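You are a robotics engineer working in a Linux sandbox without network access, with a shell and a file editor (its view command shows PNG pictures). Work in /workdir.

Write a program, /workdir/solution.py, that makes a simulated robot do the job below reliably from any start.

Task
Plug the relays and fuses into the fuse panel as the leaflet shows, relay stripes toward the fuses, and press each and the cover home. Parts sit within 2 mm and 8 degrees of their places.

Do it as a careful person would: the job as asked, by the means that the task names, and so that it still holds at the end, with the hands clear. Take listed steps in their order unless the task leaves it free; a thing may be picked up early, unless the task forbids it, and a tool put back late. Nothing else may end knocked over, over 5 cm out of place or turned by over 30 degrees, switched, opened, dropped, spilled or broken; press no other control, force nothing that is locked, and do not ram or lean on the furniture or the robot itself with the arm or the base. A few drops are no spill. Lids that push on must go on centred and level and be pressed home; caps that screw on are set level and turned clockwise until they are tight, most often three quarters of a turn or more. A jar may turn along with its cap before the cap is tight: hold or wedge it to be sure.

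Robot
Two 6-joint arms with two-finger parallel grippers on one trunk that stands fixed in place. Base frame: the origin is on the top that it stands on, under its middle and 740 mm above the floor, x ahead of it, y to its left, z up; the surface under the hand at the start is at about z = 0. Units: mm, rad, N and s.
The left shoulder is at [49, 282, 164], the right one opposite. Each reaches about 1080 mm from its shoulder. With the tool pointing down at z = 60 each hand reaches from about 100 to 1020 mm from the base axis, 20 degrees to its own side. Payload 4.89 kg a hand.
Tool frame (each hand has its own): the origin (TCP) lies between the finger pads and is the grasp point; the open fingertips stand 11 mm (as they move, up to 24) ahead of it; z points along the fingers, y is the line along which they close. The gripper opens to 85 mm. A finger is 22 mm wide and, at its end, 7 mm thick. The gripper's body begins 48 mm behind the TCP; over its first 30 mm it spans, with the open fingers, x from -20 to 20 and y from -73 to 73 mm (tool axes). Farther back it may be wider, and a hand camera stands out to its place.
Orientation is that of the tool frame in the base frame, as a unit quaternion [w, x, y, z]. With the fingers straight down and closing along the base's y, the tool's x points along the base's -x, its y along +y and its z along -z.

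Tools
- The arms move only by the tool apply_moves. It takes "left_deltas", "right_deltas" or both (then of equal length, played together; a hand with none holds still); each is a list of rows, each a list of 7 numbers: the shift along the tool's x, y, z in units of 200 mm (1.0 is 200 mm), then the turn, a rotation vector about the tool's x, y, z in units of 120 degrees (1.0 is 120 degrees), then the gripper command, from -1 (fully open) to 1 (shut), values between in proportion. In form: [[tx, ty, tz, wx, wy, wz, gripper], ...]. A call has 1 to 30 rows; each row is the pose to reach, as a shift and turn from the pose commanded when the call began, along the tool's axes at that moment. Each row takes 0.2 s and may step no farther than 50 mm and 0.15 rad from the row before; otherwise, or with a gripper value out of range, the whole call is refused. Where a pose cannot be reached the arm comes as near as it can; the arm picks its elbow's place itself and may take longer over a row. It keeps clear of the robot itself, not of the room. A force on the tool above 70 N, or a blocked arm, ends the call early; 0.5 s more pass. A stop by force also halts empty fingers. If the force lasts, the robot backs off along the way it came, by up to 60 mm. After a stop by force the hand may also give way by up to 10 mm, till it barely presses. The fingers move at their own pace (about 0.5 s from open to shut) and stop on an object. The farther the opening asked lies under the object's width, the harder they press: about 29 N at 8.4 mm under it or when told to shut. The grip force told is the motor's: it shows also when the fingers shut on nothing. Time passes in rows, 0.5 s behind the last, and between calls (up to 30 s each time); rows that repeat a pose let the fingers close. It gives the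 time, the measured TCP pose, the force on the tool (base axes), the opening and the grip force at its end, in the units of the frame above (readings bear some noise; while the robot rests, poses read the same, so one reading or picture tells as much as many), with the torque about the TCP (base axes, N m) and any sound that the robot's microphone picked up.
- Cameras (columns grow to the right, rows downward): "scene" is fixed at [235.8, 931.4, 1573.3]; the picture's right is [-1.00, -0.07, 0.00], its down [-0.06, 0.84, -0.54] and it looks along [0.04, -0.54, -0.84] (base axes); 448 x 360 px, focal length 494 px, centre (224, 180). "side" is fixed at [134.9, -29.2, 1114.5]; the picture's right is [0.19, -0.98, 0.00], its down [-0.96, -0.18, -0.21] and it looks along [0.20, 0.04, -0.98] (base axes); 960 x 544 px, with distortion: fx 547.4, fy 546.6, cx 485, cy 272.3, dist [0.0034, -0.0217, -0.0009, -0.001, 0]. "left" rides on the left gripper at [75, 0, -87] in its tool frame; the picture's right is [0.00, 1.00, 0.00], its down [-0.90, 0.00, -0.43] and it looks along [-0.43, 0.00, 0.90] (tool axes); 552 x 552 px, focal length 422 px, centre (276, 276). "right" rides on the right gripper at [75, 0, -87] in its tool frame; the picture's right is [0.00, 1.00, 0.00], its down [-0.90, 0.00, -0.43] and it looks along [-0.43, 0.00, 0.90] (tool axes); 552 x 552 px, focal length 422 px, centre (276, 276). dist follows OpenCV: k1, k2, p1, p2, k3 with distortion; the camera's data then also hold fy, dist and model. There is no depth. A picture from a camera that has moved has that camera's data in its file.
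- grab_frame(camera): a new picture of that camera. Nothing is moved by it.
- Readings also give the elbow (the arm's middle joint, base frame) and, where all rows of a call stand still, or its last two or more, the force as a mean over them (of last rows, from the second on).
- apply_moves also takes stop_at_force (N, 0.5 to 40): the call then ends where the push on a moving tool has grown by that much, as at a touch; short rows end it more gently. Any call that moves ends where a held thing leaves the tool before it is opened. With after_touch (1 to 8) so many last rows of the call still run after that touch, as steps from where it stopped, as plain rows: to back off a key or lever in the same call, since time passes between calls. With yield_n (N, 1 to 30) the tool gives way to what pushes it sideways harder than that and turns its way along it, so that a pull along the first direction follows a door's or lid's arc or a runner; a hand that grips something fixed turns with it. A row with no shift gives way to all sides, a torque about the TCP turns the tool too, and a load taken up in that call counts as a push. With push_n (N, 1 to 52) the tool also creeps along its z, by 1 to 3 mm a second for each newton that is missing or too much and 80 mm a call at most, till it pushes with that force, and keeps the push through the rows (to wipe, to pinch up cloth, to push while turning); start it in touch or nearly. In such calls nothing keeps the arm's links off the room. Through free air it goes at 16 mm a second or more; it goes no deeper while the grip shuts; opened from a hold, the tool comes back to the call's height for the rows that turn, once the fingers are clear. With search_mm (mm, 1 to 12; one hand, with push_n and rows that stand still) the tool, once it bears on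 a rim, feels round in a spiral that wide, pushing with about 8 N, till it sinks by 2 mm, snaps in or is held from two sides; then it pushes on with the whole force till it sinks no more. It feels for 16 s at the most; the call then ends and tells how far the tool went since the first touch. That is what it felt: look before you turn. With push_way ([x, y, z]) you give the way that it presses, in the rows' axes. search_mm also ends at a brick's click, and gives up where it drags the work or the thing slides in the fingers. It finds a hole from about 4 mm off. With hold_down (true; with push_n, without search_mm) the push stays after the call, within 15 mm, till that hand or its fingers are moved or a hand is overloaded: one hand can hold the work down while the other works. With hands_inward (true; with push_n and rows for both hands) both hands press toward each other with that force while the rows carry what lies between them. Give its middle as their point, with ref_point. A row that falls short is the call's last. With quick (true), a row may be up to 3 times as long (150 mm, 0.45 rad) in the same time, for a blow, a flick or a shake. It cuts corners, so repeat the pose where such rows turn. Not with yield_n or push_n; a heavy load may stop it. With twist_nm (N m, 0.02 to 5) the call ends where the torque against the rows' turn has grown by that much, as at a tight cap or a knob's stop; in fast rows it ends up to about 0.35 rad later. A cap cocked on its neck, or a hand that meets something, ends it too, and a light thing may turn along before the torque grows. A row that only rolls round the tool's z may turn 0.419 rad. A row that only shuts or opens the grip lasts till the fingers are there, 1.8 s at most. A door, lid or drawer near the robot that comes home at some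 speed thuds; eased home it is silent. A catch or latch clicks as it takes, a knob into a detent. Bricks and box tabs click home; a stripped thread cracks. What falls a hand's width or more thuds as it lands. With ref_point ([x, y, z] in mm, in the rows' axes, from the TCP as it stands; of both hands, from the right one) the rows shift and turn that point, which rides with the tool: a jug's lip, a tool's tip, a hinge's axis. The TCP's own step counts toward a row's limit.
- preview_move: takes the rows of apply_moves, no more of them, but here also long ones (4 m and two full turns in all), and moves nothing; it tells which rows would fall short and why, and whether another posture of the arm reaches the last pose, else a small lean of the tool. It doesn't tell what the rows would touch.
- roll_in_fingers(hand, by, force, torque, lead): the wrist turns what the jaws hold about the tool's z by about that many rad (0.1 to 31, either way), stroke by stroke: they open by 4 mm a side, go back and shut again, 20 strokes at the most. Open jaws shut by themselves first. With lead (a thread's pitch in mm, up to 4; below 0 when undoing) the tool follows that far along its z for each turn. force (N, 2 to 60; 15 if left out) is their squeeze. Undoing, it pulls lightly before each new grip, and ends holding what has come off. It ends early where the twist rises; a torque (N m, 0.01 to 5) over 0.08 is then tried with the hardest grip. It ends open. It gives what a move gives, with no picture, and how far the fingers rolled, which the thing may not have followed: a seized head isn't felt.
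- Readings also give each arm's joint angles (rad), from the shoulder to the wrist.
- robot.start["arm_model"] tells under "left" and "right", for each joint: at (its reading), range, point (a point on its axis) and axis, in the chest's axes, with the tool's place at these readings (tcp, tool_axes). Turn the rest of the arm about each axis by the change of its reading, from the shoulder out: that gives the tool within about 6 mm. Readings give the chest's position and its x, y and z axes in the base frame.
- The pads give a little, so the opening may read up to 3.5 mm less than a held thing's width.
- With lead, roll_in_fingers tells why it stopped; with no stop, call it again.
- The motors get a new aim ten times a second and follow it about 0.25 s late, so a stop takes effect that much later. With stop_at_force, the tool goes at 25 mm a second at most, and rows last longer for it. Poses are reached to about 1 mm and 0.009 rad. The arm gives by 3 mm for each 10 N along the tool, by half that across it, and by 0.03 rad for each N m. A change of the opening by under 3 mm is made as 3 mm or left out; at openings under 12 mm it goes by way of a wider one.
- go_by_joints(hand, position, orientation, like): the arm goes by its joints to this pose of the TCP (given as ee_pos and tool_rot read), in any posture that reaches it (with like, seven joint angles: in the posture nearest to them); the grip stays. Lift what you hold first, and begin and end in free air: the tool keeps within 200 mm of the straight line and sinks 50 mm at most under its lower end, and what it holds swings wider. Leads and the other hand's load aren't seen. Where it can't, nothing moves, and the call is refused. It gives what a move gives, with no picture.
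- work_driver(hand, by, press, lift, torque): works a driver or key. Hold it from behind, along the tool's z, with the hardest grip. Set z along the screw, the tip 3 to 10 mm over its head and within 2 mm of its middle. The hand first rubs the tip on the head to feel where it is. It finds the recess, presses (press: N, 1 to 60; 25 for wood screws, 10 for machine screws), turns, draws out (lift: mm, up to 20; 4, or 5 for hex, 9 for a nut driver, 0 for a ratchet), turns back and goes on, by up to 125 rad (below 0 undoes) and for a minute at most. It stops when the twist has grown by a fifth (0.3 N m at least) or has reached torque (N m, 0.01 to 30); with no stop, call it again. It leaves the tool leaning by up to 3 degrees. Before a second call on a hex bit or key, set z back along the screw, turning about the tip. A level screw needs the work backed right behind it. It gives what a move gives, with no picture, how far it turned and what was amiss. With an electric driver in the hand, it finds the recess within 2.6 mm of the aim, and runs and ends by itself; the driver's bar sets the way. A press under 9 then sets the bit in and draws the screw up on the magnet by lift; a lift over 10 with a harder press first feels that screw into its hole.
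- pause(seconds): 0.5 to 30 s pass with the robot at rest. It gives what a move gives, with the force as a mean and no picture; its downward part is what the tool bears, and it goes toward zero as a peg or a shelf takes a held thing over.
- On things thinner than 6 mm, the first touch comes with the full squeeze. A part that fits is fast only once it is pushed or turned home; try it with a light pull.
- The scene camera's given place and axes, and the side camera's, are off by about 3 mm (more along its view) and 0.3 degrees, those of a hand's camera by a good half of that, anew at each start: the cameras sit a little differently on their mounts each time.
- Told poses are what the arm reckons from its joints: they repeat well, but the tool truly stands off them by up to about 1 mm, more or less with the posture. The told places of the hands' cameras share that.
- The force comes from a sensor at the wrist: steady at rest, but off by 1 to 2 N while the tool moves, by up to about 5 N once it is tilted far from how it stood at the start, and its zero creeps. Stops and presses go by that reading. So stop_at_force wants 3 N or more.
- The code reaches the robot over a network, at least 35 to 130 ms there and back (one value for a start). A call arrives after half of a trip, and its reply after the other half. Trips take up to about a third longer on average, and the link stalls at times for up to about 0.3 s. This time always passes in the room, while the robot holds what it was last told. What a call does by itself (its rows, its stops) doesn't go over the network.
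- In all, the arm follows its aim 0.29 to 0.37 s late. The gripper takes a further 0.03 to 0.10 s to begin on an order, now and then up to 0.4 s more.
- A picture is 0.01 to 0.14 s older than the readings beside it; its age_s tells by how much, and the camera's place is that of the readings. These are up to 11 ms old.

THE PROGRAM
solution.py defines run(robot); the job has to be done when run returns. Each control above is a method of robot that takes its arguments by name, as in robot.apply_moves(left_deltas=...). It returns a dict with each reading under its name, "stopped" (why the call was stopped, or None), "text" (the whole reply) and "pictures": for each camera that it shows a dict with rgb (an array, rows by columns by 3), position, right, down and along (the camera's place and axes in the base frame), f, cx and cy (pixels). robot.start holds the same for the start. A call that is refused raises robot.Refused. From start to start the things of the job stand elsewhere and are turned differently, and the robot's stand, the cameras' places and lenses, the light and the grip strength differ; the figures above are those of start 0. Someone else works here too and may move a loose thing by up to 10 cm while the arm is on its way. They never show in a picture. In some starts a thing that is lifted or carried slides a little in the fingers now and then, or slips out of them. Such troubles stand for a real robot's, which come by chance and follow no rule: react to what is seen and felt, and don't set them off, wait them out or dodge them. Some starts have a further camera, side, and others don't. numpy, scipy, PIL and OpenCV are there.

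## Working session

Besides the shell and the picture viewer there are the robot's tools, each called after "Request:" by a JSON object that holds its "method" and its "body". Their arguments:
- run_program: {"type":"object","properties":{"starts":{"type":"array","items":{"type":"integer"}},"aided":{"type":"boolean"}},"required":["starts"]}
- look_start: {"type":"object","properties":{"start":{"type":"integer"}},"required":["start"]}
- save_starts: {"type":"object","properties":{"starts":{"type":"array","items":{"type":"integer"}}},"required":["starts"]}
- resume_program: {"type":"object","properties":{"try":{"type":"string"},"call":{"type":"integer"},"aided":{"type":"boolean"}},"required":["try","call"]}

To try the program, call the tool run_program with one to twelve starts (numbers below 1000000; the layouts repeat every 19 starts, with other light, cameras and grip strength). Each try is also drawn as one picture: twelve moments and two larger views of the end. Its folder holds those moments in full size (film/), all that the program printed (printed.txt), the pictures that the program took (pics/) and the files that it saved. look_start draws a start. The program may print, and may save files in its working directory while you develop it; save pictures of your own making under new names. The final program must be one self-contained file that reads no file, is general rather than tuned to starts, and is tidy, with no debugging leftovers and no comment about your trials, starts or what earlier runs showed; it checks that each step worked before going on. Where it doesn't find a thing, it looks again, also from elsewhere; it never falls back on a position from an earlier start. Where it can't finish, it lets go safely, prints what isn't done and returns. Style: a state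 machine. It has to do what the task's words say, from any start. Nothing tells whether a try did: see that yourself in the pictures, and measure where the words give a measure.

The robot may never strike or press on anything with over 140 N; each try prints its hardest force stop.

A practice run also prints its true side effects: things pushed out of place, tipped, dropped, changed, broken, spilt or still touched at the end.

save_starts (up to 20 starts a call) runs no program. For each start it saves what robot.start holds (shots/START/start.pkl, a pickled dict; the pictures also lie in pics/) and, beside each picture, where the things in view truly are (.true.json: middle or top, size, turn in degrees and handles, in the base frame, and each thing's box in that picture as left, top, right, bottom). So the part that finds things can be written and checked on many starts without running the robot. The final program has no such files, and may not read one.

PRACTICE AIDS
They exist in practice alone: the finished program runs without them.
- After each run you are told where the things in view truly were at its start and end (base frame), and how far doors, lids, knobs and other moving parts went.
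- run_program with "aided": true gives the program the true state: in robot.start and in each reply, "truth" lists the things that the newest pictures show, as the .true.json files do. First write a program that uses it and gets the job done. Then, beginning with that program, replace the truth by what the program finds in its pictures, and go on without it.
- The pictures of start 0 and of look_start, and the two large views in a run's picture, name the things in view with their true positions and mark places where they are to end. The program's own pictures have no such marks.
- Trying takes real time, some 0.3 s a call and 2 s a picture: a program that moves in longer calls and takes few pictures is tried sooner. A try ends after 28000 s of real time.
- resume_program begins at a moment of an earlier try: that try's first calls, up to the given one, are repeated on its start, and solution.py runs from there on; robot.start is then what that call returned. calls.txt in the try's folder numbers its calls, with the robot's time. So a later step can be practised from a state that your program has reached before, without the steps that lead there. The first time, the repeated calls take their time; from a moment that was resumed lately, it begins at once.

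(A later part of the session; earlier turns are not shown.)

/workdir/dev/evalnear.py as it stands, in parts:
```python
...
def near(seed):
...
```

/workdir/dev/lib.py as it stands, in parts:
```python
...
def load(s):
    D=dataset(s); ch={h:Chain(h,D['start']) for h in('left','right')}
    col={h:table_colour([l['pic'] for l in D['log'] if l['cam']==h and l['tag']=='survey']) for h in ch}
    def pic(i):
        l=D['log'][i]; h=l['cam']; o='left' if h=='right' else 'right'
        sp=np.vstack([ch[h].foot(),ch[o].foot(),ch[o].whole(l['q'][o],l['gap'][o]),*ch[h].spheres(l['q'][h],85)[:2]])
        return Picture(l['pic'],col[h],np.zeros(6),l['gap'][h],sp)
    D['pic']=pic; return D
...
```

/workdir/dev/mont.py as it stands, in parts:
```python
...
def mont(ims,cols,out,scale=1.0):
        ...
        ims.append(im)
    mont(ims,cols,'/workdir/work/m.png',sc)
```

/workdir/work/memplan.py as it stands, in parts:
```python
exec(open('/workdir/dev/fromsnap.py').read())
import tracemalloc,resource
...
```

```bash
cd /workdir && cat src/g_find.py
```

```text
# --------------------------------------------------------------------------------------
# Finding things
# --------------------------------------------------------------------------------------

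ON_THE_LEVEL = np.array([1.0, 1.0, 0.0, 0.0, 0.0, 1.0])
LEAST_EVIDENCE = {"fuse": 0.6, "relay": 0.47, "cover": 0.43}


class TopView:
    """The table from above, put together from pictures; what lies far from its focus counts less."""

    CELL = 3.0
    POINTS = np.dstack(np.meshgrid(np.arange(-170, 860, CELL), np.arange(-780, 780, CELL), indexing="ij"))

    def __init__(self, pictures, focus=None):
        self.pictures, self.lookups = pictures, {}
        self.weight = 1.0 if focus is None else 1 - 0.6 * ramp(length(self.POINTS - focus[:2]), 100, 250)

    def tone(self, name, height):
        """The mean of a tone at that height over the pictures that show each cell."""
        if height not in self.lookups:
            self.lookups[height] = [self.lookup(picture, height) for picture in self.pictures]
        total, count = np.zeros((2,) + self.POINTS.shape[:2], np.float32)
        for picture, (window, pixels, shown) in zip(self.pictures, self.lookups[height]):
            total[window] += shown * sample(picture.tone(name), pixels)
            count[window] += shown
        return total / (count + 0.05)

    def lookup(self, picture, height):
        """The window of cells that a picture covers at that height, their pixel positions, and which it shows."""
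        points = np.dstack([self.POINTS, np.full(self.POINTS.shape[:2], height)])
        shown = picture.shows(points)
        window, = ndimage.find_objects(np.uint8(shown)) or [np.s_[:1, :1]]
        return window, np.float32(picture.project(points[window])[0]), shown[window]

    def spots(self, name, height, half, count, things):
        """Places (x, y, yaw) on the table where a patch of that tone and size stands out most."""
        tone, weight = self.tone(name, height), self.weight
        for panel in (thing for thing in things if thing.kind == "panel"):
            inside = -TABLE.moved(panel.pose).distance(np.dstack([self.POINTS, np.full(tone.shape, -100)]))
            tone, weight = tone * (inside > 0), weight * (inside > 25)
        size = int((math.hypot(*half) + 15) / self.CELL)
        offsets = np.dstack(np.mgrid[-size:size + 1, -size:size + 1]) * self.CELL
        answer, yaw = np.zeros((2,) + tone.shape)
        for angle in np.arange(0, 180, 180 if half[0] == half[1] else 5) * DEG:
            excess = (np.abs(offsets @ turn(Z, angle)[:2, :2]) - half).max(axis=-1)
            patch, ring = excess < 0, (excess > 5) & (excess < 14)
            contrast = weight * cv2.filter2D(tone, -1, np.float32(patch / patch.sum() - 0.8 * ring / ring.sum()))
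            answer, yaw = np.maximum(answer, contrast), np.where(contrast > answer, angle, yaw)
        found = []
        while len(found) < count and answer.max() > 0.08:
            cell = np.unravel_index(answer.argmax(), answer.shape)
            found.append((*self.POINTS[cell], yaw[cell]))
            answer[length(self.POINTS - self.POINTS[cell]) < 2.2 * min(half)] = 0
        return found


def showing(pictures, point, radius, count):
    """The pictures that show the surroundings of a point best."""
    points = (point + radius * grid((-1, 0, 1), (-1, 0, 1), [0]))[None]
    shares = np.array([picture.shows(points, radius).mean() for picture in pictures])
    merits = shares - np.array([length(picture.eye - point) for picture in pictures]) / 1500
    return [pictures[index] for index in np.argsort(-merits)[:count] if shares[index] > 0.4 * shares.max() > 0]


def find_leaflet(pictures):
    fitter = Fitter("leaflet", "", pictures)
    seeds = fitter.best(upright(*grid(np.arange(440, 800, 20), np.arange(-300, 301, 30), [0]).T), 6)
    pose = fitter.climb(seeds, ON_THE_LEVEL * (15, 15, 0, 0, 0, 0.05), brood=24)[0]
    return Thing("leaflet", pose)


def find_large(kind, view, things):
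    """Candidates for the panel, a block or the cover, each with its score."""
    figure, found = FIGURES[kind], []
    top = PANEL_TOP if kind == "panel" else 0.0
    for x, y, yaw in view.spots(figure.tone, 20, figure.box.half[:2], 5 if kind == "cover" else 2, things):
        pictures = showing(view.pictures, np.array([x, y, 20]), 50, 4)
        if pictures:
            seeds = upright(x, y, yaw + np.array([0, 0, math.pi, math.pi]), top)
            pose, score = Fitter(kind, "", pictures).climb(seeds, ON_THE_LEVEL * (4, 4, 0, 0, 0, 0.04), rounds=11)
            if not intrudes(Thing(kind, pose), things):
                found.append((score, Thing(kind, pose)))
    return found


def fit_resting(fitter, kind, attitude, centre, floor, reach=4):
    steps = range(-reach, reach + 1, 4)
    x, y, yaw = grid(steps, steps, np.arange(0, 360, 5 if kind == "cover" else 15) * DEG).T
    seeds = fitter.best(at_rest(kind, attitude, centre[0] + x, centre[1] + y, yaw, floor), 5)
    if kind == "cover":
        seeds = fitter.best(np.concatenate(seeds[:, None] @ shift(grid([0], range(-100, 101, 4), [0]))), 5)
    return fitter.climb(seeds, ON_THE_LEVEL * (2, 2, 0, 0, 0, 0.04 if kind == "cover" else 0.1), brood=24)


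def fit_tumbled(fitter, centre):
    """Fits a part in any attitude and at any height, near a point and where the pictures show most of its colour."""
    count = 2000
    way = fitter.pictures[0].eye - centre
    on_ray = centre + way * ((RANDOM.uniform(4, 62, count) - centre[2]) / way[2])[:, None]
    around = np.tile(on_ray, (10, 1)) + RANDOM.uniform(-18, 18, (10 * count, 3)) * (1, 1, 0)
    shares = sum(sample(cv2.GaussianBlur(np.float32(picture.tone(fitter.colour)), (0, 0), 20),
                        picture.project(around[None])[0])[0] for picture in fitter.pictures)
    centres = np.vstack([on_ray + RANDOM.normal(0, 2.5, (count, 3)), *[around[np.argsort(-shares)[:count // 10]]] * 10])
    seeds = pose_of(Rotation.random(len(centres), RANDOM).as_matrix(), centres) @ shift(-fitter.pivot)
    pose = fitter.climb(fitter.best(seeds, 24), (3, 3, 4, 0.25, 0.25, 0.25), rounds=12)[0]
    # A body looks much the same when turned by quarters; the pins tell which way it is.
    return fitter.climb(fitter.best(quarter_turns(pose, fitter.pivot), 8), (1.5, 1.5, 2, 0.1, 0.1, 0.1), rounds=12)


def find_fallen_cover(pictures):
    """The cover if it rests on the panel or beside it, though not flat on the table; or None.

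    Its roll is left out unless it lies on its side: upright jaws hold it all the same.
    """
    fitter, fits = Fitter("cover", "", pictures), []
    height, pitch, roll = grid(range(15, 80, 8), np.arange(-18, 19, 6) * DEG, np.arange(-90, 90, 15) * DEG).T
    for x, y, yaw in TopView(pictures).spots("smoke", 50, fitter.figure.box.half[:2], 3, []):
        seeds = upright(x, y, yaw, height) @ turn(X, pitch) @ turn(Y, roll) @ shift(-fitter.pivot)
        fits.append(fitter.climb(fitter.best(seeds, 16), (4, 10, 4, 0.04, 0.15, 0.04), 14, axes=turn(Z, yaw)[:3, :3]))
    poses = [pose for pose, _ in fits if placed(pose, fitter.pivot[None])[0, 2] > 18]
    pose = max(poses, key=fitter.evidence, default=None)
    if pose is None or fitter.evidence(pose) < 0.5:
        return None
    across = unit(np.cross(pose[:3, 1], Z))
    level = frame(across, np.cross(across, pose[:3, 1]), origin_of(pose @ shift(fitter.pivot))) @ shift(-fitter.pivot)
    return Thing("cover", level if abs(pose[2, 2]) > 0.55 else pose)


def find_fallen_relay(colour, changes, pictures, things):
    """The relay if it rests on the panel, where it may look as grey as that; or None."""
    found, height = [], PANEL_TOP + LYING["relay"][1]
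    for x, y, _ in TopView(changes).spots("smoke", height, (11, 11), 6, []):
        relay = Thing("relay", at_rest("relay", LYING["relay"], x, y, 0.0, PANEL_TOP), colour)
        near = showing(pictures, relay.centre, 12, 4)
        if near and floor_under(relay.centre, things) > PANEL_TOP - 1:
            relay, evidence = examine(relay, near, things)
            if evidence > LEAST_EVIDENCE["relay"] and not intrudes(relay, things):
                found.append((evidence, relay))
    return max(found, key=lambda candidate: candidate[0], default=(0, None))[1]


def quarter_turns(pose, pivot):
    return pose @ shift(pivot) @ pose_of(Rotation.create_group("O").as_matrix()) @ shift(-pivot)


def intrudes(thing, others):
    """Whether a thing's body would reach deep into another thing, or lie in good part within one."""
    body = thing.boxes()[0]
    outer, inner = (placed(body.pose, grid(*[steps] * 3) * body.half)
                    for steps in ((-1, 0, 1), np.linspace(-0.8, 0.8, 5)))
    return any(box.distance(outer).min() < -5 or np.mean(box.distance(inner) < 0) > 0.25
               for box in POST + [box for other in others for box in other.boxes()])


def find_parts(kind, colour, view, things, any_attitude=False):
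    """Candidates for the parts of one kind and colour, each with its score."""
    found, searches = [], [(colour, LYING[kind], 1.0)]
    if kind == "relay":
        # One that is upside down shows only its black base, which tells less.
        searches.append(("black", STANDING[kind][0], 0.8))
    for (tone, attitude, trust), floor in itertools.product(searches, (0, 23)):
        height = floor + 1.7 * LYING[kind][1]
        for x, y, _ in view.spots(tone, height, (11, 11), 9 if tone == "black" else 6, things):
            centre = np.array([x, y, height])
            under, pictures = floor_under(centre, things), showing(view.pictures, centre, 12, 3)
            if pictures and (any_attitude or (under > 0) == (floor > 0)):
                fitter = Fitter(kind, colour, pictures)
                part = Thing(kind, fit_resting(fitter, kind, attitude, centre, under)[0], colour)
                if any_attitude:
                    part.pose = examine(part, pictures, things)[0].pose
                if not intrudes(part, things):
                    found.append((trust * fitter.evidence(part.pose), part))
    return found


def find_loose(kind, colour, view, things):
    return find_large(kind, view, things) if kind == "cover" else find_parts(kind, colour, view, things)


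def choose(candidates, names, least):
    """The best candidates that fill the list of names, no two of them in one place."""
    chosen, names = [], list(names)
    for score, thing in sorted(candidates, key=lambda candidate: -candidate[0]):
        if (score > least and thing.name in names
                and all(length(thing.centre - other.centre) > 21 for other in chosen)):
            chosen.append(thing)
            names.remove(thing.name)
    return chosen


# --------------------------------------------------------------------------------------
# Measuring things from close by
# --------------------------------------------------------------------------------------

def rectified(picture, pose, low, high, cell):
    """The brightness on a patch of a frame's x-y plane, where it is in view, and its points."""
    spots = np.dstack(np.meshgrid(*(np.arange(a, b + cell / 2, cell) for a, b in zip(low, high)), indexing="ij"))
    points = placed(pose, np.dstack([spots, np.zeros(spots.shape[:2])]))
    return sample(picture.light, picture.project(points)[0]), picture.shows(points, 8), spots


def sight_slots(picture, panel):
    """The numbers of the slots that a picture shows clearly, and their pixel positions."""
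    cell, search, low = 0.25, 24, np.array([-56, -122])
    light, shown, spots = rectified(picture, panel, low, -low, cell)
    dark = cv2.morphologyEx(light, cv2.MORPH_BLACKHAT, np.ones((25, 25), np.uint8)) * shown

    def window(slot, margin=0.0, offset=0):
        first, last = (np.round((slot[:2] + sign * (slot[2:] + margin) - low) / cell).astype(int) + offset
                       for sign in (-1, 1))
        return slice(first[0], last[0] + 1), slice(first[1], last[1] + 1)

    pattern = np.zeros_like(dark)
    for slot in SLOTS:
        pattern[window(slot)] = 1
    pattern = (pattern - cv2.blur(pattern, (17, 17)))[search:-search, search:-search]
    answer = cv2.matchTemplate(dark, pattern, cv2.TM_CCORR)
    offset = np.array(np.unravel_index(answer.argmax(), answer.shape)) - search
    numbers, middles = [], []
    for number, slot in enumerate(SLOTS):
        around = window(slot, 1.5, offset)
        contrast = np.percentile(dark[around], 85)
        weights = ramp(dark[around] / (contrast + 1e-6), 0.35, 0.65).ravel()
        if shown[around].all() and contrast > 0.2 and 0.6 < weights.sum() * cell ** 2 / (4 * slot[2] * slot[3]) < 1.4:
            numbers.append(number)
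            middles.append((*weights @ spots[around].reshape(-1, 2) / weights.sum(), 0))
    return numbers, picture.project(placed(panel, np.reshape(middles, (-1, 3))))[0]


def measure_panel(pictures, panel):
    """The panel's pose and the error of the camera's mounting, from the slots in one hand's pictures."""
    sightings = [(picture, *sight_slots(picture, panel)) for picture in pictures]
    sightings = [sighting for sighting in sightings if len(sighting[1]) >= 10]
    if len(sightings) < 3:
        return None
    spreads = np.r_[10, 10, 0.05, [1.2] * 3, [0.003] * 3, [0.35] * 3 * len(sightings)]

    def residuals(scaled):
        values = scaled * spreads
        slots = placed(panel @ upright(*values[:3]), np.c_[SLOTS[:, :2], np.zeros(len(SLOTS))])
        misses = []
        for (picture, numbers, pixels), sway in zip(sightings, values[9:].reshape(-1, 3)):
            camera = shift(sway) @ nudged(picture.told, values[3:9])
            misses.append(picture.pixels(placed(inverse(camera), slots[numbers])) - pixels)
        misses = np.concatenate(misses).ravel() / 0.5
        return np.r_[misses / (1 + (misses / 2) ** 2) ** 0.25, scaled]

    values = least_squares(residuals, np.zeros(len(spreads))).x * spreads
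    return panel @ upright(*values[:3]), values[3:9]


def examine(thing, pictures, others):
    """Fits a thing afresh around its place, in whatever attitude it has. Returns it and the evidence."""
    kind, centre = thing.kind, thing.centre
    if kind == "cover" and abs(thing.pose[2, 1]) > 0.9:
        # It has been stood on its end; which of its sides is open is known only from that.
        pose, evidence = refit(thing, pictures)
        return Thing(kind, pose), evidence
    supports = [GROUND] + [box for other in others for box in other.boxes() if box.distance(centre) < 60]
    floor = floor_under(centre, others)
    # A fuse's pins hardly show against the panel.
    pins_unclear = kind == "fuse" and floor > PANEL_TOP - 1
    fitter = Fitter(kind, thing.colour, pictures, () if kind == "cover" else supports, 0.05 if pins_unclear else 0.2)
    fits = [fit_resting(fitter, kind, attitude, centre, floor, 8) for attitude in [LYING[kind]] + STANDING[kind]]
    pose, score = max(fits, key=lambda fit: fit[1])
    fits = [fitter.climb(np.array([pose, pose, thing.pose]), (1.5, 1.5, 2, 0.12, 0.12, 0.06), rounds=12)]
    good_enough = 0.66 if pose[2, 3] < 15 else 0.9
    while kind != "cover" and len(fits) < 4 and max(fit[1] for fit in fits) < good_enough:
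        fits.append(fit_tumbled(fitter, centre))
    tumbled, better = max(fits, key=lambda fit: fit[1])
    distance, angle = apart(pose @ shift(fitter.pivot), tumbled @ shift(fitter.pivot))
    sunk = kind == "cover" and placed(tumbled, SHAPES[kind][0].corners())[:, 2].min() < -2.5
    if better > score + 0.045 and (distance > 3.5 or angle > 0.15) and not sunk:
        pose = tumbled
    found = Thing(kind, pose, thing.colour, facing_known=not pins_unclear)
    if kind != "fuse":
        found = face_relay(found, fitter) if kind == "relay" else face_cover(found, pictures)
    return found, fitter.evidence(found.pose)


def true_to_colour(thing, pictures):
    """Whether no other colour of its kind fits a thing clearly better."""
    scores = {colour: Fitter(kind, colour, pictures).score(thing.pose[None])[0]
              for kind, colour, _ in STEPS if kind == thing.kind}
    return all(score < scores[thing.colour] + 0.06 for score in scores.values())


def refit(thing, pictures):
    """The pose of a thing that may have been pushed a little, and the evidence for it."""
    fitter = Fitter(thing.kind, thing.colour, pictures)
    spread = ON_THE_LEVEL * (2, 2, 0, 0, 0, 1.2 / fitter.figure.box.half.max())
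    pose = fitter.climb(np.array([thing.pose] * 2), spread)[0]
    return pose, fitter.evidence(pose)


def has_slid(kind, grasp, before, after):
    """Whether the edges of a held part lie elsewhere in the hand's picture than they did."""
    corners = before.pixels(placed(inverse(grasp @ CAMERA_ON_TOOL), SHAPES[kind][0].corners()))
    (left, top), (right, bottom) = np.clip([corners.min(axis=0), corners.max(axis=0)], 7, 540).astype(int)
    inset = (right - left) // 5
    first, second = (np.sqrt(np.float32(picture.edges()[:, left + inset:right - inset, 2]))
                     for picture in (before, after))
    return cv2.matchTemplate(second[top - 7:bottom + 7], first[top - 6:bottom + 6], cv2.TM_CCOEFF_NORMED).max() < 0.24


def face_cover(cover, pictures):
    """Turns the cover's pose so that its label, seen as print or as a dark patch, is at -x."""
    poses, signs = cover.pose @ turn(Z, [0, math.pi]), np.zeros(2)
    for (side, pose), picture in itertools.product(enumerate(poses), pictures):
        light, shown, _ = rectified(picture, pose @ frame(Z, -X, (-21, 0, 0)), (10, -50), (19, 50), 0.5)
        if abs(unit(picture.eye - cover.centre) @ pose[:3, 0]) > 0.3 and shown.mean() > 0.9:
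            levels = [np.median(light[:, first:first + 12]) for first in (20, 48, 140, 168)]
            busy = [np.median(np.abs(np.diff(light[:, a:b])).mean(axis=1)) for a, b in ((64, 136), (0, 32), (168, 200))]
            signs[side] += min(abs(levels[0] - levels[1]), abs(levels[2] - levels[3]))
            signs[side] += 3 * max(busy[0] - max(busy[1:]), 0)
    return Thing("cover", poses[signs.argmax()], facing_known=bool(signs.max() > 0.02 + 2 * signs.min()))


def upside_down(cover, pictures):
    """Whether the cover lies open side up: only then does its far wall look much lighter than its near one."""
    contrasts = []
    for picture in pictures:
        across = unit(picture.eye - cover.centre) @ cover.pose[:3, 0]
        spots = grid((-21, 21), [*range(-100, -44, 5), *range(45, 101, 5)], range(9, 20, 2)) * (np.sign(across), 1, 1)
        walls = placed(cover.pose, spots).reshape(2, -1, 3)
        shown = picture.shows(walls).all(axis=0)
        if abs(across) > 0.5 and shown.mean() > 0.3:
            far, near = np.median(sample(picture.light, picture.project(walls)[0])[:, shown], axis=1)
            contrasts.append(far - near)
    return cover.pose[2, 2] > 0.9 and bool(contrasts) and np.mean(contrasts) > 0.16


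def stripe_contrast(pose, colour, picture):
    """How clearly a picture shows the stripe where a relay at that pose has it; NaN if that side is out of view."""
    if unit(picture.eye - origin_of(pose)) @ pose[:3, 2] < 0.3:
        return np.nan
    light, shown, _ = rectified(picture, pose, (-14.5, -8), (10, 8), 0.5)
    if shown[:21].mean() < 0.85:
        return np.nan
    light = -light if colour == "white" else light
    ridge = np.minimum(light[6:15] - light[:9], light[6:15] - light[12:21])
    lettering = np.median(np.ptp(light[24:], axis=1))
    return min(np.percentile(ridge, 20, axis=1).max(), 2 * lettering)


def face_relay(relay, fitter):
    """Turns a relay's pose by quarters till its pins and its stripe are where the pictures show them."""
    poses = quarter_turns(relay.pose, fitter.pivot)
    contrasts = np.fmax.reduce([[stripe_contrast(pose, relay.colour, picture) for pose in poses]
                                for picture in fitter.pictures])
    scores = fitter.score(poses)
    contrasts[scores < scores.max() - 0.12] = np.nan
    merits = scores + np.nan_to_num(0.3 * ramp(contrasts, 0.04, 0.3) - 0.08)
    # Where nothing tells, the stripe is taken to stand upright.
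    best = np.argmax(merits + 0.01 * poses[:, 2, 1])
    rival = np.nanmax(np.r_[np.delete(contrasts, best), 0])
    return Thing("relay", poses[best], relay.colour, facing_known=bool(contrasts[best] > max(0.14, 1.8 * rival)))
```

```bash
cd /workdir && cat src/f_fit.py src/e_picture.py
```

```text
# --------------------------------------------------------------------------------------
# Fitting the things' shapes to pictures
# --------------------------------------------------------------------------------------

PIN_PLACES = [(8.4, 0), (-7.7, 0), (0, 8.4), (0, -8.4)]
# The middle and the half sizes of each slot in the panel's top.
SLOTS = np.array([(FUSE_ROW + x, home_on_panel("fuse", n)[1, 3], 5.3, 1.8) for n in range(8) for x in (-8.2, 8.2)]
                 + [(RELAY_ROW + x, home_on_panel("relay", n)[1, 3] + y, *((1.6, 4.35) if x > 0 else (4.35, 1.6)))
                    for n in range(5) for x, y in PIN_PLACES])


class Figure:
    """What a thing looks like: a box of one tone, and marks of other tones on or near it."""

    def __init__(self, box, tone=None, marks=(), spacing=5.0, fringe=1.6, black_base=False):
        self.box, self.tone, self.marks, self.fringe, self.black_base = box, tone, marks, fringe, black_base
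        counts = np.clip(np.round(2 * box.half / spacing), 2, 9).astype(int)
        steps = [((np.arange(n) + 0.5) * 2 / n - 1) for n in counts]
        faces, edges = [], []
        for axis, sign in itertools.product(range(3), (-1, 1)):
            spots = grid(*[[sign] if other == axis else steps[other][::2] - steps[other][::2].mean()
                           for other in range(3)])
            area = np.prod(np.delete(box.half, axis)) / len(spots)
            faces += [(*spot * box.half, *sign * area * np.eye(3)[axis]) for spot in spots]
        for axis, first, second in itertools.product(range(3), (-1, 1), (-1, 1)):
            along, a, b = np.roll(np.eye(3), -axis, axis=0)
            edges += [(*(step * along + first * a + second * b) * box.half,
                       *along * box.half[axis] / counts[axis], *first * a, *second * b) for step in steps[axis]]
        self.face_points, self.face_areas = np.hsplit(np.array(faces), 2)
        self.edge_points, self.edge_steps, *self.edge_normals = np.hsplit(np.array(edges), 4)

    def agreement(self, picture, poses, colour, unseen, trust):
        """How well the thing at each pose explains a picture, from 0 to about 0.9.

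        What is hidden counts as unseen, and trust is the weight of the marks. White shows only
        where it faces up: elsewhere it takes on the table's colour, though it never looks black.
        """
        local = inverse(picture.camera) @ poses @ self.box.pose
        eye = origin_of(inverse(local))[:, None]
        body = picture.tone(self.tone or colour)

        def mean(values, weights, pixels, points, hidden=unseen):
            seen = sample(picture.depth, pixels) > np.maximum(points[..., 2] - 4, 1)
            values = np.where(seen, values, hidden)
            return (np.sum(values * weights, axis=1) + 1e-3 * hidden) / (np.sum(weights, axis=1) + 1e-3)

        def paint(normals):
            """For faces with these normals: 2 for the body's tone, 1 for black and 0 for neither."""
            up = dot(poses[:, None, 2, :3], unit(normals)) > (0.55 if colour == "white" else -2)
            return np.where((normals[:, 2] < 0) & self.black_base & (colour != "black"), 1, 2 * up)

        def match(paints, pixels):
            values = sample(body, pixels)
            return np.where(paints == 1, sample(picture.tone("black"), pixels), values) if self.black_base else values

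        points = placed(local, self.face_points)
        pixels, paints = picture.pixels(points), paint(self.face_areas)
        facing = np.maximum(dot(unit(eye - self.face_points), self.face_areas), 0)
        fill = mean(match(paints, pixels), facing * (paints > 0), pixels, points)
        if colour == "white":
            fill -= 2 * mean(sample(picture.tone("black"), pixels) * (paints == 0), facing, pixels, points, 0.0)

        points = placed(local, self.edge_points)
        pixels = picture.pixels(points)
        step = picture.pixels(placed(local, self.edge_points + self.edge_steps)) - pixels
        extent, normal = length(step), unit(step[..., ::-1] * (1, -1))
        first, second = (dot(eye - self.edge_points, normals) > 0 for normals in self.edge_normals)
        sides = first * paint(self.edge_normals[0]), second * paint(self.edge_normals[1])
        outward = np.where((sides[0] > sides[1])[..., None], *self.edge_normals[::-1])
        normal *= np.sign(dot(normal, picture.pixels(placed(local, self.edge_points + outward)) - pixels))[..., None]
        reach = normal * (self.fringe * picture.focal / np.maximum(points[..., 2:], 1.0))
        paints = np.maximum(*sides)
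        outline = mean(match(paints, pixels - reach) - match(paints, pixels + reach),
                       extent * (sides[0] != sides[1]), pixels, points)
        tensor = sample(picture.edges(), pixels)
        across = dot(tensor, np.dstack([normal[..., 0] ** 2, 2 * normal.prod(axis=-1), normal[..., 1] ** 2]))
        edges = mean(np.sqrt(np.maximum(across, 0)), extent * ((first ^ second) + 0.4 * (first & second)),
                     pixels, points)

        marks = []
        for tone, spots in self.marks:
            spots = placed(inverse(self.box.pose), spots)
            way = eye - spots
            way = np.where(np.abs(way) < 1e-6, 1e-6, way)
            near, far = ((sign * np.sign(way) * self.box.half - spots) / way for sign in (-1, 1))
            behind = (near.max(axis=-1) < far.min(axis=-1)) & (far.min(axis=-1) > 0)
            points = placed(local, spots)
            pixels = picture.pixels(points)
            marks.append(mean(np.where(behind, 0.5, sample(picture.tone(tone), pixels)),
                              np.where(behind, 0.3, 1.0), pixels, points))
        return 0.22 * fill + 0.28 * outline + 0.5 * edges + (trust * (np.mean(marks, axis=0) - edges) if marks else 0)


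FIGURES = {
    "fuse": Figure(Box.spanning((-13.7, -4, -22), (13.7, 4, 0)), spacing=4.0, marks=[
        ("metal", grid((-10.2, -6.2, 6.2, 10.2), [0], (-24.5, -27.5, -30.5)))]),
    "relay": Figure(Box.spanning((-13.8, -13.8, -27), (13.8, 13.8, 0)), black_base=True, marks=[
        ("metal", np.array([(x, y, z) for x, y in PIN_PLACES for z in (-30.5, -33.5, -36.5)])),
        ("black", np.vstack([grid((-9, 0, 9), (-14.2, 14.2), [-26.6]), grid((-14.2, 14.2), (-9, 0, 9), [-26.6]),
                             grid((-11, -7, 7, 11), (-11, 11), [-27.7])]))]),
    "cover": Figure(SHAPES["cover"][0], "smoke", spacing=12.0, fringe=3.0),
    "panel": Figure(SHAPES["panel"][0], "grey", spacing=12.0, fringe=3.0, marks=[
        ("black", np.c_[SLOTS[:, :2], np.full(len(SLOTS), 0.1)]),
        ("white", grid((7.5, 14.5), (np.arange(5) - 2) * RELAY_PITCH, [0.1]))]),
    "relay block": Figure(SHAPES["relay block"][0], "wood", spacing=12.0, fringe=3.0),
    "fuse block": Figure(SHAPES["fuse block"][0], "wood", spacing=12.0, fringe=3.0),
    "leaflet": Figure(LEAFLET_BOARD, "white", spacing=20.0, fringe=5.0),
}
RANDOM = np.random.default_rng(0)


class Fitter:
    """Searches for the pose of one thing that agrees best with some pictures."""

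    def __init__(self, kind, colour, pictures, supports=(), trust=0.2):
        self.figure, self.colour, self.pictures = FIGURES[kind], colour, pictures
        self.shape, self.supports, self.trust = SHAPES[kind], supports, trust
        self.pivot = origin_of(self.figure.box.pose)

    def score(self, poses, unseen=0.4):
        scores = np.concatenate([np.mean([self.figure.agreement(picture, batch, self.colour, unseen, self.trust)
                                          for picture in self.pictures], axis=0) for batch in batches(poses)])
        return scores - 0.012 * self.unrest(poses) if self.supports else scores

    def unrest(self, poses):
        """By how much each pose floats above its supports or sinks into them. Pins may stand in holes."""
        body, pins = (placed(poses @ box.pose, grid(*[(-1, 0, 1)] * 3) * box.half) for box in self.shape)
        body_gaps, pin_gaps = (np.min([box.distance(points).min(axis=-1) for box in self.supports], axis=0)
                               for points in (body, pins))
        sunk = -np.minimum(body_gaps, pins[..., 2].min(axis=-1))
        return np.maximum(np.maximum(sunk, np.minimum(body_gaps, pin_gaps)) - 1.5, 0)

    def best(self, poses, count):
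        return poses[np.argsort(-self.score(poses))[:count]]

    def climb(self, poses, spread, rounds=9, brood=40, axes=np.eye(3)):
        """Improves each pose by ever smaller random shifts and turns; returns the best and its score.

        The spread gives the first size of the three shifts and the three turns along the axes.
        """
        def varied(twists):
            middles = placed(poses, self.pivot[None])
            return (shift(middles + twists[..., :3] @ axes.T) @ turn(twists[..., 3:] @ axes.T)
                    @ shift(-middles) @ poses[:, None])

        for number, scale in enumerate(np.geomspace(1, 0.08, rounds)):
            twists = RANDOM.normal(size=(len(poses), brood // 2, 6)) * scale * np.array(spread)
            twists = np.concatenate([twists, -twists], axis=1)
            scores = self.score(varied(twists).reshape(-1, 4, 4)).reshape(len(poses), -1)
            weights = np.exp(-np.argsort(np.argsort(-scores)) / (0.06 * brood))[..., None]
            poses = varied(np.sum(twists * weights, axis=1, keepdims=True) / weights.sum(axis=1, keepdims=True))[:, 0]
            if number >= 2:
                poses = self.best(poses, (len(poses) + 1) // 2)
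        scores = self.score(poses)
        return poses[scores.argmax()], scores.max()

    def evidence(self, pose):
        """The score of what is in view at a pose, lowered where that is little."""
        low, high = (self.score(pose[None], unseen)[0] for unseen in (0.0, 1.0))
        return low / (0.1 + 0.9 * (1 + low - high))


# --------------------------------------------------------------------------------------
# Pictures
# --------------------------------------------------------------------------------------

# Each tone is a line through the plane of log(red / green) and log(blue / green), both taken
# relative to the table's, with a tolerance and a range of log brightness. Glare moves a colour
# along its line toward grey.
TONES = {
    "blue": ([(-0.15, 0.42), (-0.3, 0.57), (-0.65, 0.79), (-1.0, 0.9), (-0.55, 0.55)], 0.05, (-9, 9)),
    "green": ([(-0.2, -0.02), (-0.5, -0.22), (-0.9, -0.47), (-1.5, -0.7)], 0.02, (-9, 9)),
    "yellow": ([(0.03, -0.2), (0.07, -0.5), (0.12, -2.0)], 0.015, (-9, 9)),
    "orange": ([(0.19, -0.02), (0.38, -0.27), (0.5, -0.7), (0.62, -1.7)], 0.015, (-9, 9)),
    "red": ([(0.3, 0.13), (0.8, 0.09), (1.6, -0.06), (1.3, -0.28), (0.85, -0.12)], 0.02, (-9, 9)),
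    "black": ([(-0.025, 0.11), (-0.035, 0.16)], 0.03, (-9, -0.38)),
    "dark": ([(0.03, -0.04), (-0.035, 0.16)], 0.04, (-9, -1.15)),
    "white": ([(-0.03, 0.08), (-0.04, 0.11)], 0.022, (-0.45, 9)),
    "metal": ([(-0.04, 0.11), (-0.07, 0.19)], 0.03, (-0.7, 9)),
    "wood": ([(0.12, -0.11), (0.22, -0.33), (0.3, -0.5)], 0.015, (-9, 9)),
    "grey": ([(-0.04, 0.14), (-0.08, 0.22)], 0.035, (-1.2, 9)),
    "smoke": ([(-0.02, -0.005), (-0.05, 0.04)], 0.025, (-1.3, 9)),
    "table": ([(-0.012, 0.018), (0.035, -0.05)], 0.025, (-0.9, 9)),
}
FAR = 5000
# Layers of a picture are kept as whole numbers: tones as bytes, edges as signed words.
STEPS_PER_UNIT = {np.uint8: 255, np.int16: 4096}
MOST_LAYERS = 7


def ramp(value, start, end):
    return np.clip((value - start) / (end - start), 0, 1)


def log_colours(rgb):
    """The two log colour ratios and the log brightness of each pixel."""
    logs = np.log(cv2.GaussianBlur(rgb.astype(np.float32), (0, 0), 0.9) + 8)
    return logs[..., ::2] - logs[..., 1:2], logs.mean(axis=-1)


def table_colour(shots):
    """The colour ratios and the brightness of the table as one camera shows it."""
    samples = np.vstack([np.dstack(log_colours(shot["rgb"]))[:330:6, ::6].reshape(-1, 3) for shot in shots])
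    samples = samples[(length(samples[:, :2] - (0.05, -0.12)) < 0.22) & (samples[:, 2] > 4.0)]
    colour = np.median(samples, axis=0)
    for radius in (0.12, 0.08, 0.05, 0.04, 0.03):
        colour = np.median(samples[length(samples[:, :2] - colour[:2]) < radius], axis=0)
    return colour


def entry_depth(box, eye, rays):
    """How far along each ray a box begins, FAR where the ray misses it."""
    start = (eye - origin_of(box.pose)) @ box.pose[:3, :3]
    way = rays @ box.pose[:3, :3]
    way = np.where(np.abs(way) < 1e-9, 1e-9, way)
    near, far = (-box.half * np.sign(way) - start) / way, (box.half * np.sign(way) - start) / way
    near, far = near.max(axis=-1), far.min(axis=-1)
    return np.where((near < far) & (near > 0), near, FAR)


def blocked(eye, points, spheres):
    """Whether one of the spheres lies between the eye and each point."""
    rays, centres = points - eye, spheres[:, :3] - eye
    depth = unit(rays) @ centres.T
    tangent = dot(centres, centres) - spheres[:, 3] ** 2
    return ((depth > 0) & (depth < length(rays)[:, None]) & (tangent > 0) & (depth ** 2 > tangent)).any(axis=-1)


def in_frame(cameras, points):
    """Whether points lie in the part of a hand camera's picture that the open fingers leave free."""
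    local = placed(inverse(cameras), points)
    u, v = np.moveaxis(local[..., :2] / np.maximum(local[..., 2:], 1.0), -1, 0)
    return (np.abs(u) < 0.6) & (v > -0.6) & ((v < 0.13) | (np.abs(u) < 0.26) & (v < 0.5))


def sample(image, pixels):
    """The image's values at pixel positions (n, m, 2), 0 outside it."""
    values = cv2.remap(image, (pixels - 0.5).astype(np.float32), None, cv2.INTER_LINEAR)
    return values / np.float32(STEPS_PER_UNIT.get(image.dtype.type, 1))


class Picture:
    """A hand camera's picture, with what the robot and known things hide in it."""

    def __init__(self, shot, colour, camera_error, gap, robot_spheres):
        self.focal, self.centre = shot["f"], np.array([shot["cx"], shot["cy"]])
        axes = Rotation.from_matrix(np.array([shot["right"], shot["down"], shot["along"]]).T).as_matrix()
        self.told = pose_of(axes, shot["position"])
        self.camera = nudged(self.told, camera_error)
        chroma, self.light = log_colours(shot["rgb"])
        self.chroma = np.float16(chroma - colour[:2])
        table = length(chroma - colour[:2]) < 0.04
        self.light -= np.median(self.light[table]) if table.mean() > 0.08 else colour[2]
        self.layers = {}
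        self.robot_depth = self.depth = self.draw_robot(gap, robot_spheres)
        self.hide([])

    @property
    def eye(self):
        return origin_of(self.camera)

    def pixels(self, local):
        return self.centre + self.focal * local[..., :2] / np.maximum(local[..., 2:], 1.0)

    def project(self, points):
        local = placed(inverse(self.camera), points)
        return self.pixels(local), local[..., 2]

    def draw_robot(self, gap, spheres):
        depth = np.full(self.light.shape, FAR, np.uint16)
        centres, depths = self.project(spheres[:, :3])
        for index in np.argsort(-depths):
            radius, distance = spheres[index, 3], depths[index]
            if distance > 1.2 * radius:
                size = self.focal * radius / math.sqrt(distance ** 2 - radius ** 2)
                cv2.circle(depth, np.int32(centres[index]), int(size), float(distance - radius / 2), -1)
        for side in (-1, 1):
            finger = np.vstack([finger_points(gap), grid((-20, 20), (side * gap / 2, side * 75), (-35, -60))])
            finger = placed(inverse(CAMERA_ON_TOOL), finger[finger[:, 1] * side > 0])
            hull = cv2.convexHull(np.int32(self.pixels(finger)))
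            cv2.fillConvexPoly(depth, hull, 0.0)
            cv2.polylines(depth, [hull], True, 0.0, 7)
        depth[-22:] = 0
        return depth

    def hide(self, things):
        """Notes how far one can see at each pixel, with these things in the way."""
        self.depth = self.robot_depth.copy()
        size = np.array(self.light.shape[::-1])
        for box in POST + [box for thing in things for box in thing.boxes()]:
            corners, depths = self.project(box.corners())
            if depths.max() < 1:
                continue
            low, high = (corners.min(axis=0), corners.max(axis=0) + 1) if depths.min() > 1 else (0 * size, size)
            (left, top), (right, bottom) = np.clip([low, high], 0, size).astype(int)
            if right > left + 2 and bottom > top + 2:
                pixels = np.dstack(np.meshgrid(np.arange(left + 1, right, 2), np.arange(top + 1, bottom, 2)))
                rays = np.dstack([(pixels - self.centre) / self.focal, np.ones(pixels.shape[:2])])
                depth = entry_depth(box, self.eye, rays @ self.camera[:3, :3].T).clip(0, FAR).astype(np.uint16)
                window = self.depth[top:bottom, left:right]
                np.minimum(window, cv2.resize(depth, window.shape[::-1], interpolation=cv2.INTER_NEAREST), window)

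    def shows(self, points, slack=4.0):
        """Whether each of the points (n, m, 3) is in plain view."""
        pixels, depths = self.project(points)
        return sample(self.depth, pixels) > np.maximum(depths - slack, 1.0)

    def tone(self, name):
        """How well each pixel matches a tone, from 0 to 255."""
        if name not in self.layers:
            line, tolerance, (darkest, brightest) = TONES[name]
            line, chroma = np.float32(line), np.float32(self.chroma)
            u, v = cv2.split(cv2.GaussianBlur(chroma, (0, 0), 1.5) if name in ("white", "smoke") else chroma)
            miss = np.inf
            for start, way in zip(line, np.diff(line, axis=0)):
                share = np.clip(((u - start[0]) * way[0] + (v - start[1]) * way[1]) / (way @ way), 0, 1)
                nearest = start[0] + share * way[0], start[1] + share * way[1]
                spread = tolerance + 0.1 * cv2.magnitude(*nearest)
                miss = np.minimum(miss, cv2.magnitude(u - nearest[0], v - nearest[1]) / spread)
            match = (255 * np.exp(-0.25 * miss ** 2 - 0.04 * miss ** 4) * ramp(self.light, darkest - 0.2, darkest + 0.1)
                     * ramp(self.light, brightest + 0.25, brightest - 0.1))
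            if name == "black":
                match = np.maximum(match, self.tone("dark"))
            if name == "smoke":
                match *= ramp(self.table_light() - self.light, 0.08, 0.3)
            self.layers = dict([*self.layers.items()][1 - MOST_LAYERS:] + [(name, np.uint8(match + 0.5))])
        return self.layers[name]

    def subtract(self, earlier, panel):
        """Keeps only what has changed since an earlier picture from the same place, in the cover's tone."""
        points = placed(panel, grid((-90, 90), (-90, 90), [5]))
        warp = cv2.getPerspectiveTransform(*(np.float32(picture.project(points)[0]) for picture in (earlier, self)))
        free = cv2.erode(np.float32(FAR * (earlier.depth == FAR)), np.ones((15, 15), np.uint8))
        before = np.dstack([earlier.chroma, earlier.light, free])
        before = cv2.warpPerspective(before, warp, self.light.shape)
        change = np.dstack([self.chroma, self.light]) - before[..., :3]
        # Shadows change the light over wide areas.
        change -= cv2.resize(ndimage.median_filter(change[::8, ::8], (25, 25, 1)), self.light.shape)
        self.chroma, self.light = np.float16(change[..., :2]), np.float32(change[..., 2])
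        self.depth = np.minimum(self.depth, np.uint16(before[..., 3]))
        amount = length(cv2.GaussianBlur(change, (0, 0), 1.2) * (2, 2, 1))
        self.layers = {"smoke": np.uint8(255 * ramp(amount, 0.07, 0.2))}

    def table_light(self):
        """The brightness of the bare table around each pixel."""
        bare = cv2.erode(np.where(self.tone("table") > 153, self.light, -0.5), np.ones((5, 5), np.uint8))
        return cv2.blur(cv2.dilate(bare, np.ones((71, 71), np.uint8)), (41, 41))

    def edges(self):
        """The structure tensor, scaled so that every clear edge answers with about 1."""
        if "edges" not in self.layers:
            channels = np.dstack([self.light, 0.8 * self.chroma])
            du, dv = (cv2.Sobel(channels, cv2.CV_32F, *order, scale=0.125) for order in ((1, 0), (0, 1)))
            tensor = np.dstack([dot(du, du), dot(du, dv), dot(dv, dv)])
            strongest = cv2.dilate(np.sqrt(tensor[..., 0] + tensor[..., 2]), np.ones((5, 5), np.uint8))
            tensor /= (cv2.blur(strongest, (3, 3))[..., None] + 0.02) ** 2
            self.layers["edges"] = np.int16(np.round(STEPS_PER_UNIT[np.int16] * tensor))
        return self.layers["edges"]
```

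```bash
cd /workdir && cat > dev/near.py <<'E'
# near.py RUN x,y,z maxdist [first,last] -> crops around a point from a run's pics
import sys,json,glob,cv2,numpy as np,os
sys.path.insert(0,'/workdir/dev'); from mont import mont
run=sys.argv[1]; P=np.array(eval(sys.argv[2]),float); md=float(sys.argv[3]); lo,hi=eval(sys.argv[4]) if len(sys.argv)>4 else (0,9999)
ims=[]
for f in sorted(glob.glob(f'/workdir/runs/{run}/pics/*.png'),key=lambda f:int(os.path.basename(f).split('_')[0])):
    n=int(os.path.basename(f).split('_')[0])
    if not lo<=n<=hi or 'scene' in f or 'side' in f: continue
    c=json.load(open(f[:-4]+'.json')); d=P-c['position']; l=np.array([d@c['right'],d@c['down'],d@c['along']])
    if l[2]<10 or np.linalg.norm(d)>md: continue
    u,v=276+c['f']*l[:2]/l[2]
    if not(20<u<532 and 20<v<532): continue
    im=cv2.imread(f)[...,::-1]; r=c['f']*55/l[2]; s=180/(2*r)
    im=cv2.warpAffine(im,np.float32([[s,0,90-s*u],[0,s,90-s*v]]),(180,180),flags=cv2.INTER_CUBIC)
    cv2.putText(im,f'{n} d{np.linalg.norm(d):.0f}',(2,12),0,0.42,(255,255,0),1); ims.append(im)
print(len(ims)); mont(ims[:42],7,'/workdir/work/m.png')
E
python3 dev/near.py 046_start309 225,185,46 330 240,1100
```

```text
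12
```

View /workdir/work/m.png

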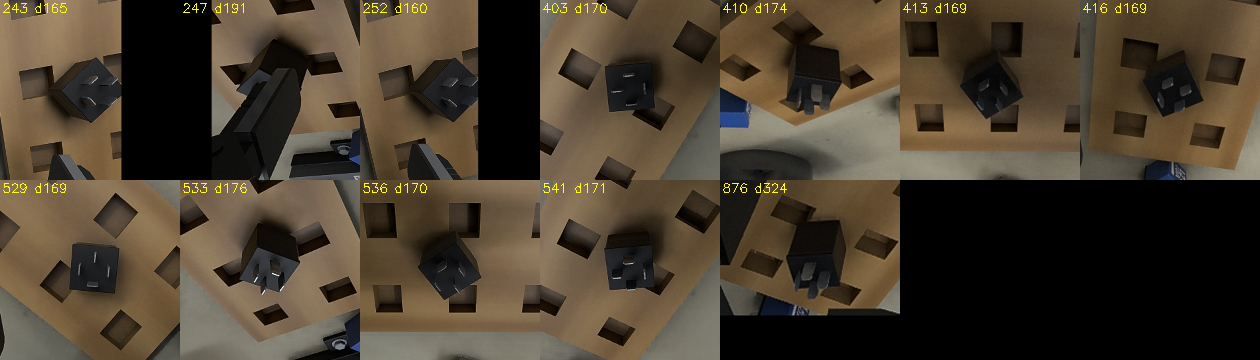

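```bash
cd /workdir && cat > dev/seq.py <<'E'
import sys,json,glob,cv2,numpy as np,os
sys.path.insert(0,'/workdir/dev'); from mont import mont
run=sys.argv[1]; lo,hi=eval(sys.argv[2]); ims=[]
for f in sorted(glob.glob(f'/workdir/runs/{run}/pics/*.png'),key=lambda f:int(os.path.basename(f).split('_')[0])):
    n=int(os.path.basename(f).split('_')[0])
    if lo<=n<=hi and 'scene' not in f and 'side' not in f:
        c=json.load(open(f[:-4]+'.json'))
        im=cv2.resize(cv2.imread(f)[...,::-1],(230,230),interpolation=cv2.INTER_AREA)
        cv2.putText(im,os.path.basename(f)[:-4]+' '+','.join('%.0f'%x for x in c['position']),(2,12),0,0.42,(255,255,0),1); ims.append(im)
mont(ims[:30],6,'/workdir/work/m.png')
E
python3 dev/seq.py 046_start309 178,285
```

```text
(no output)
```

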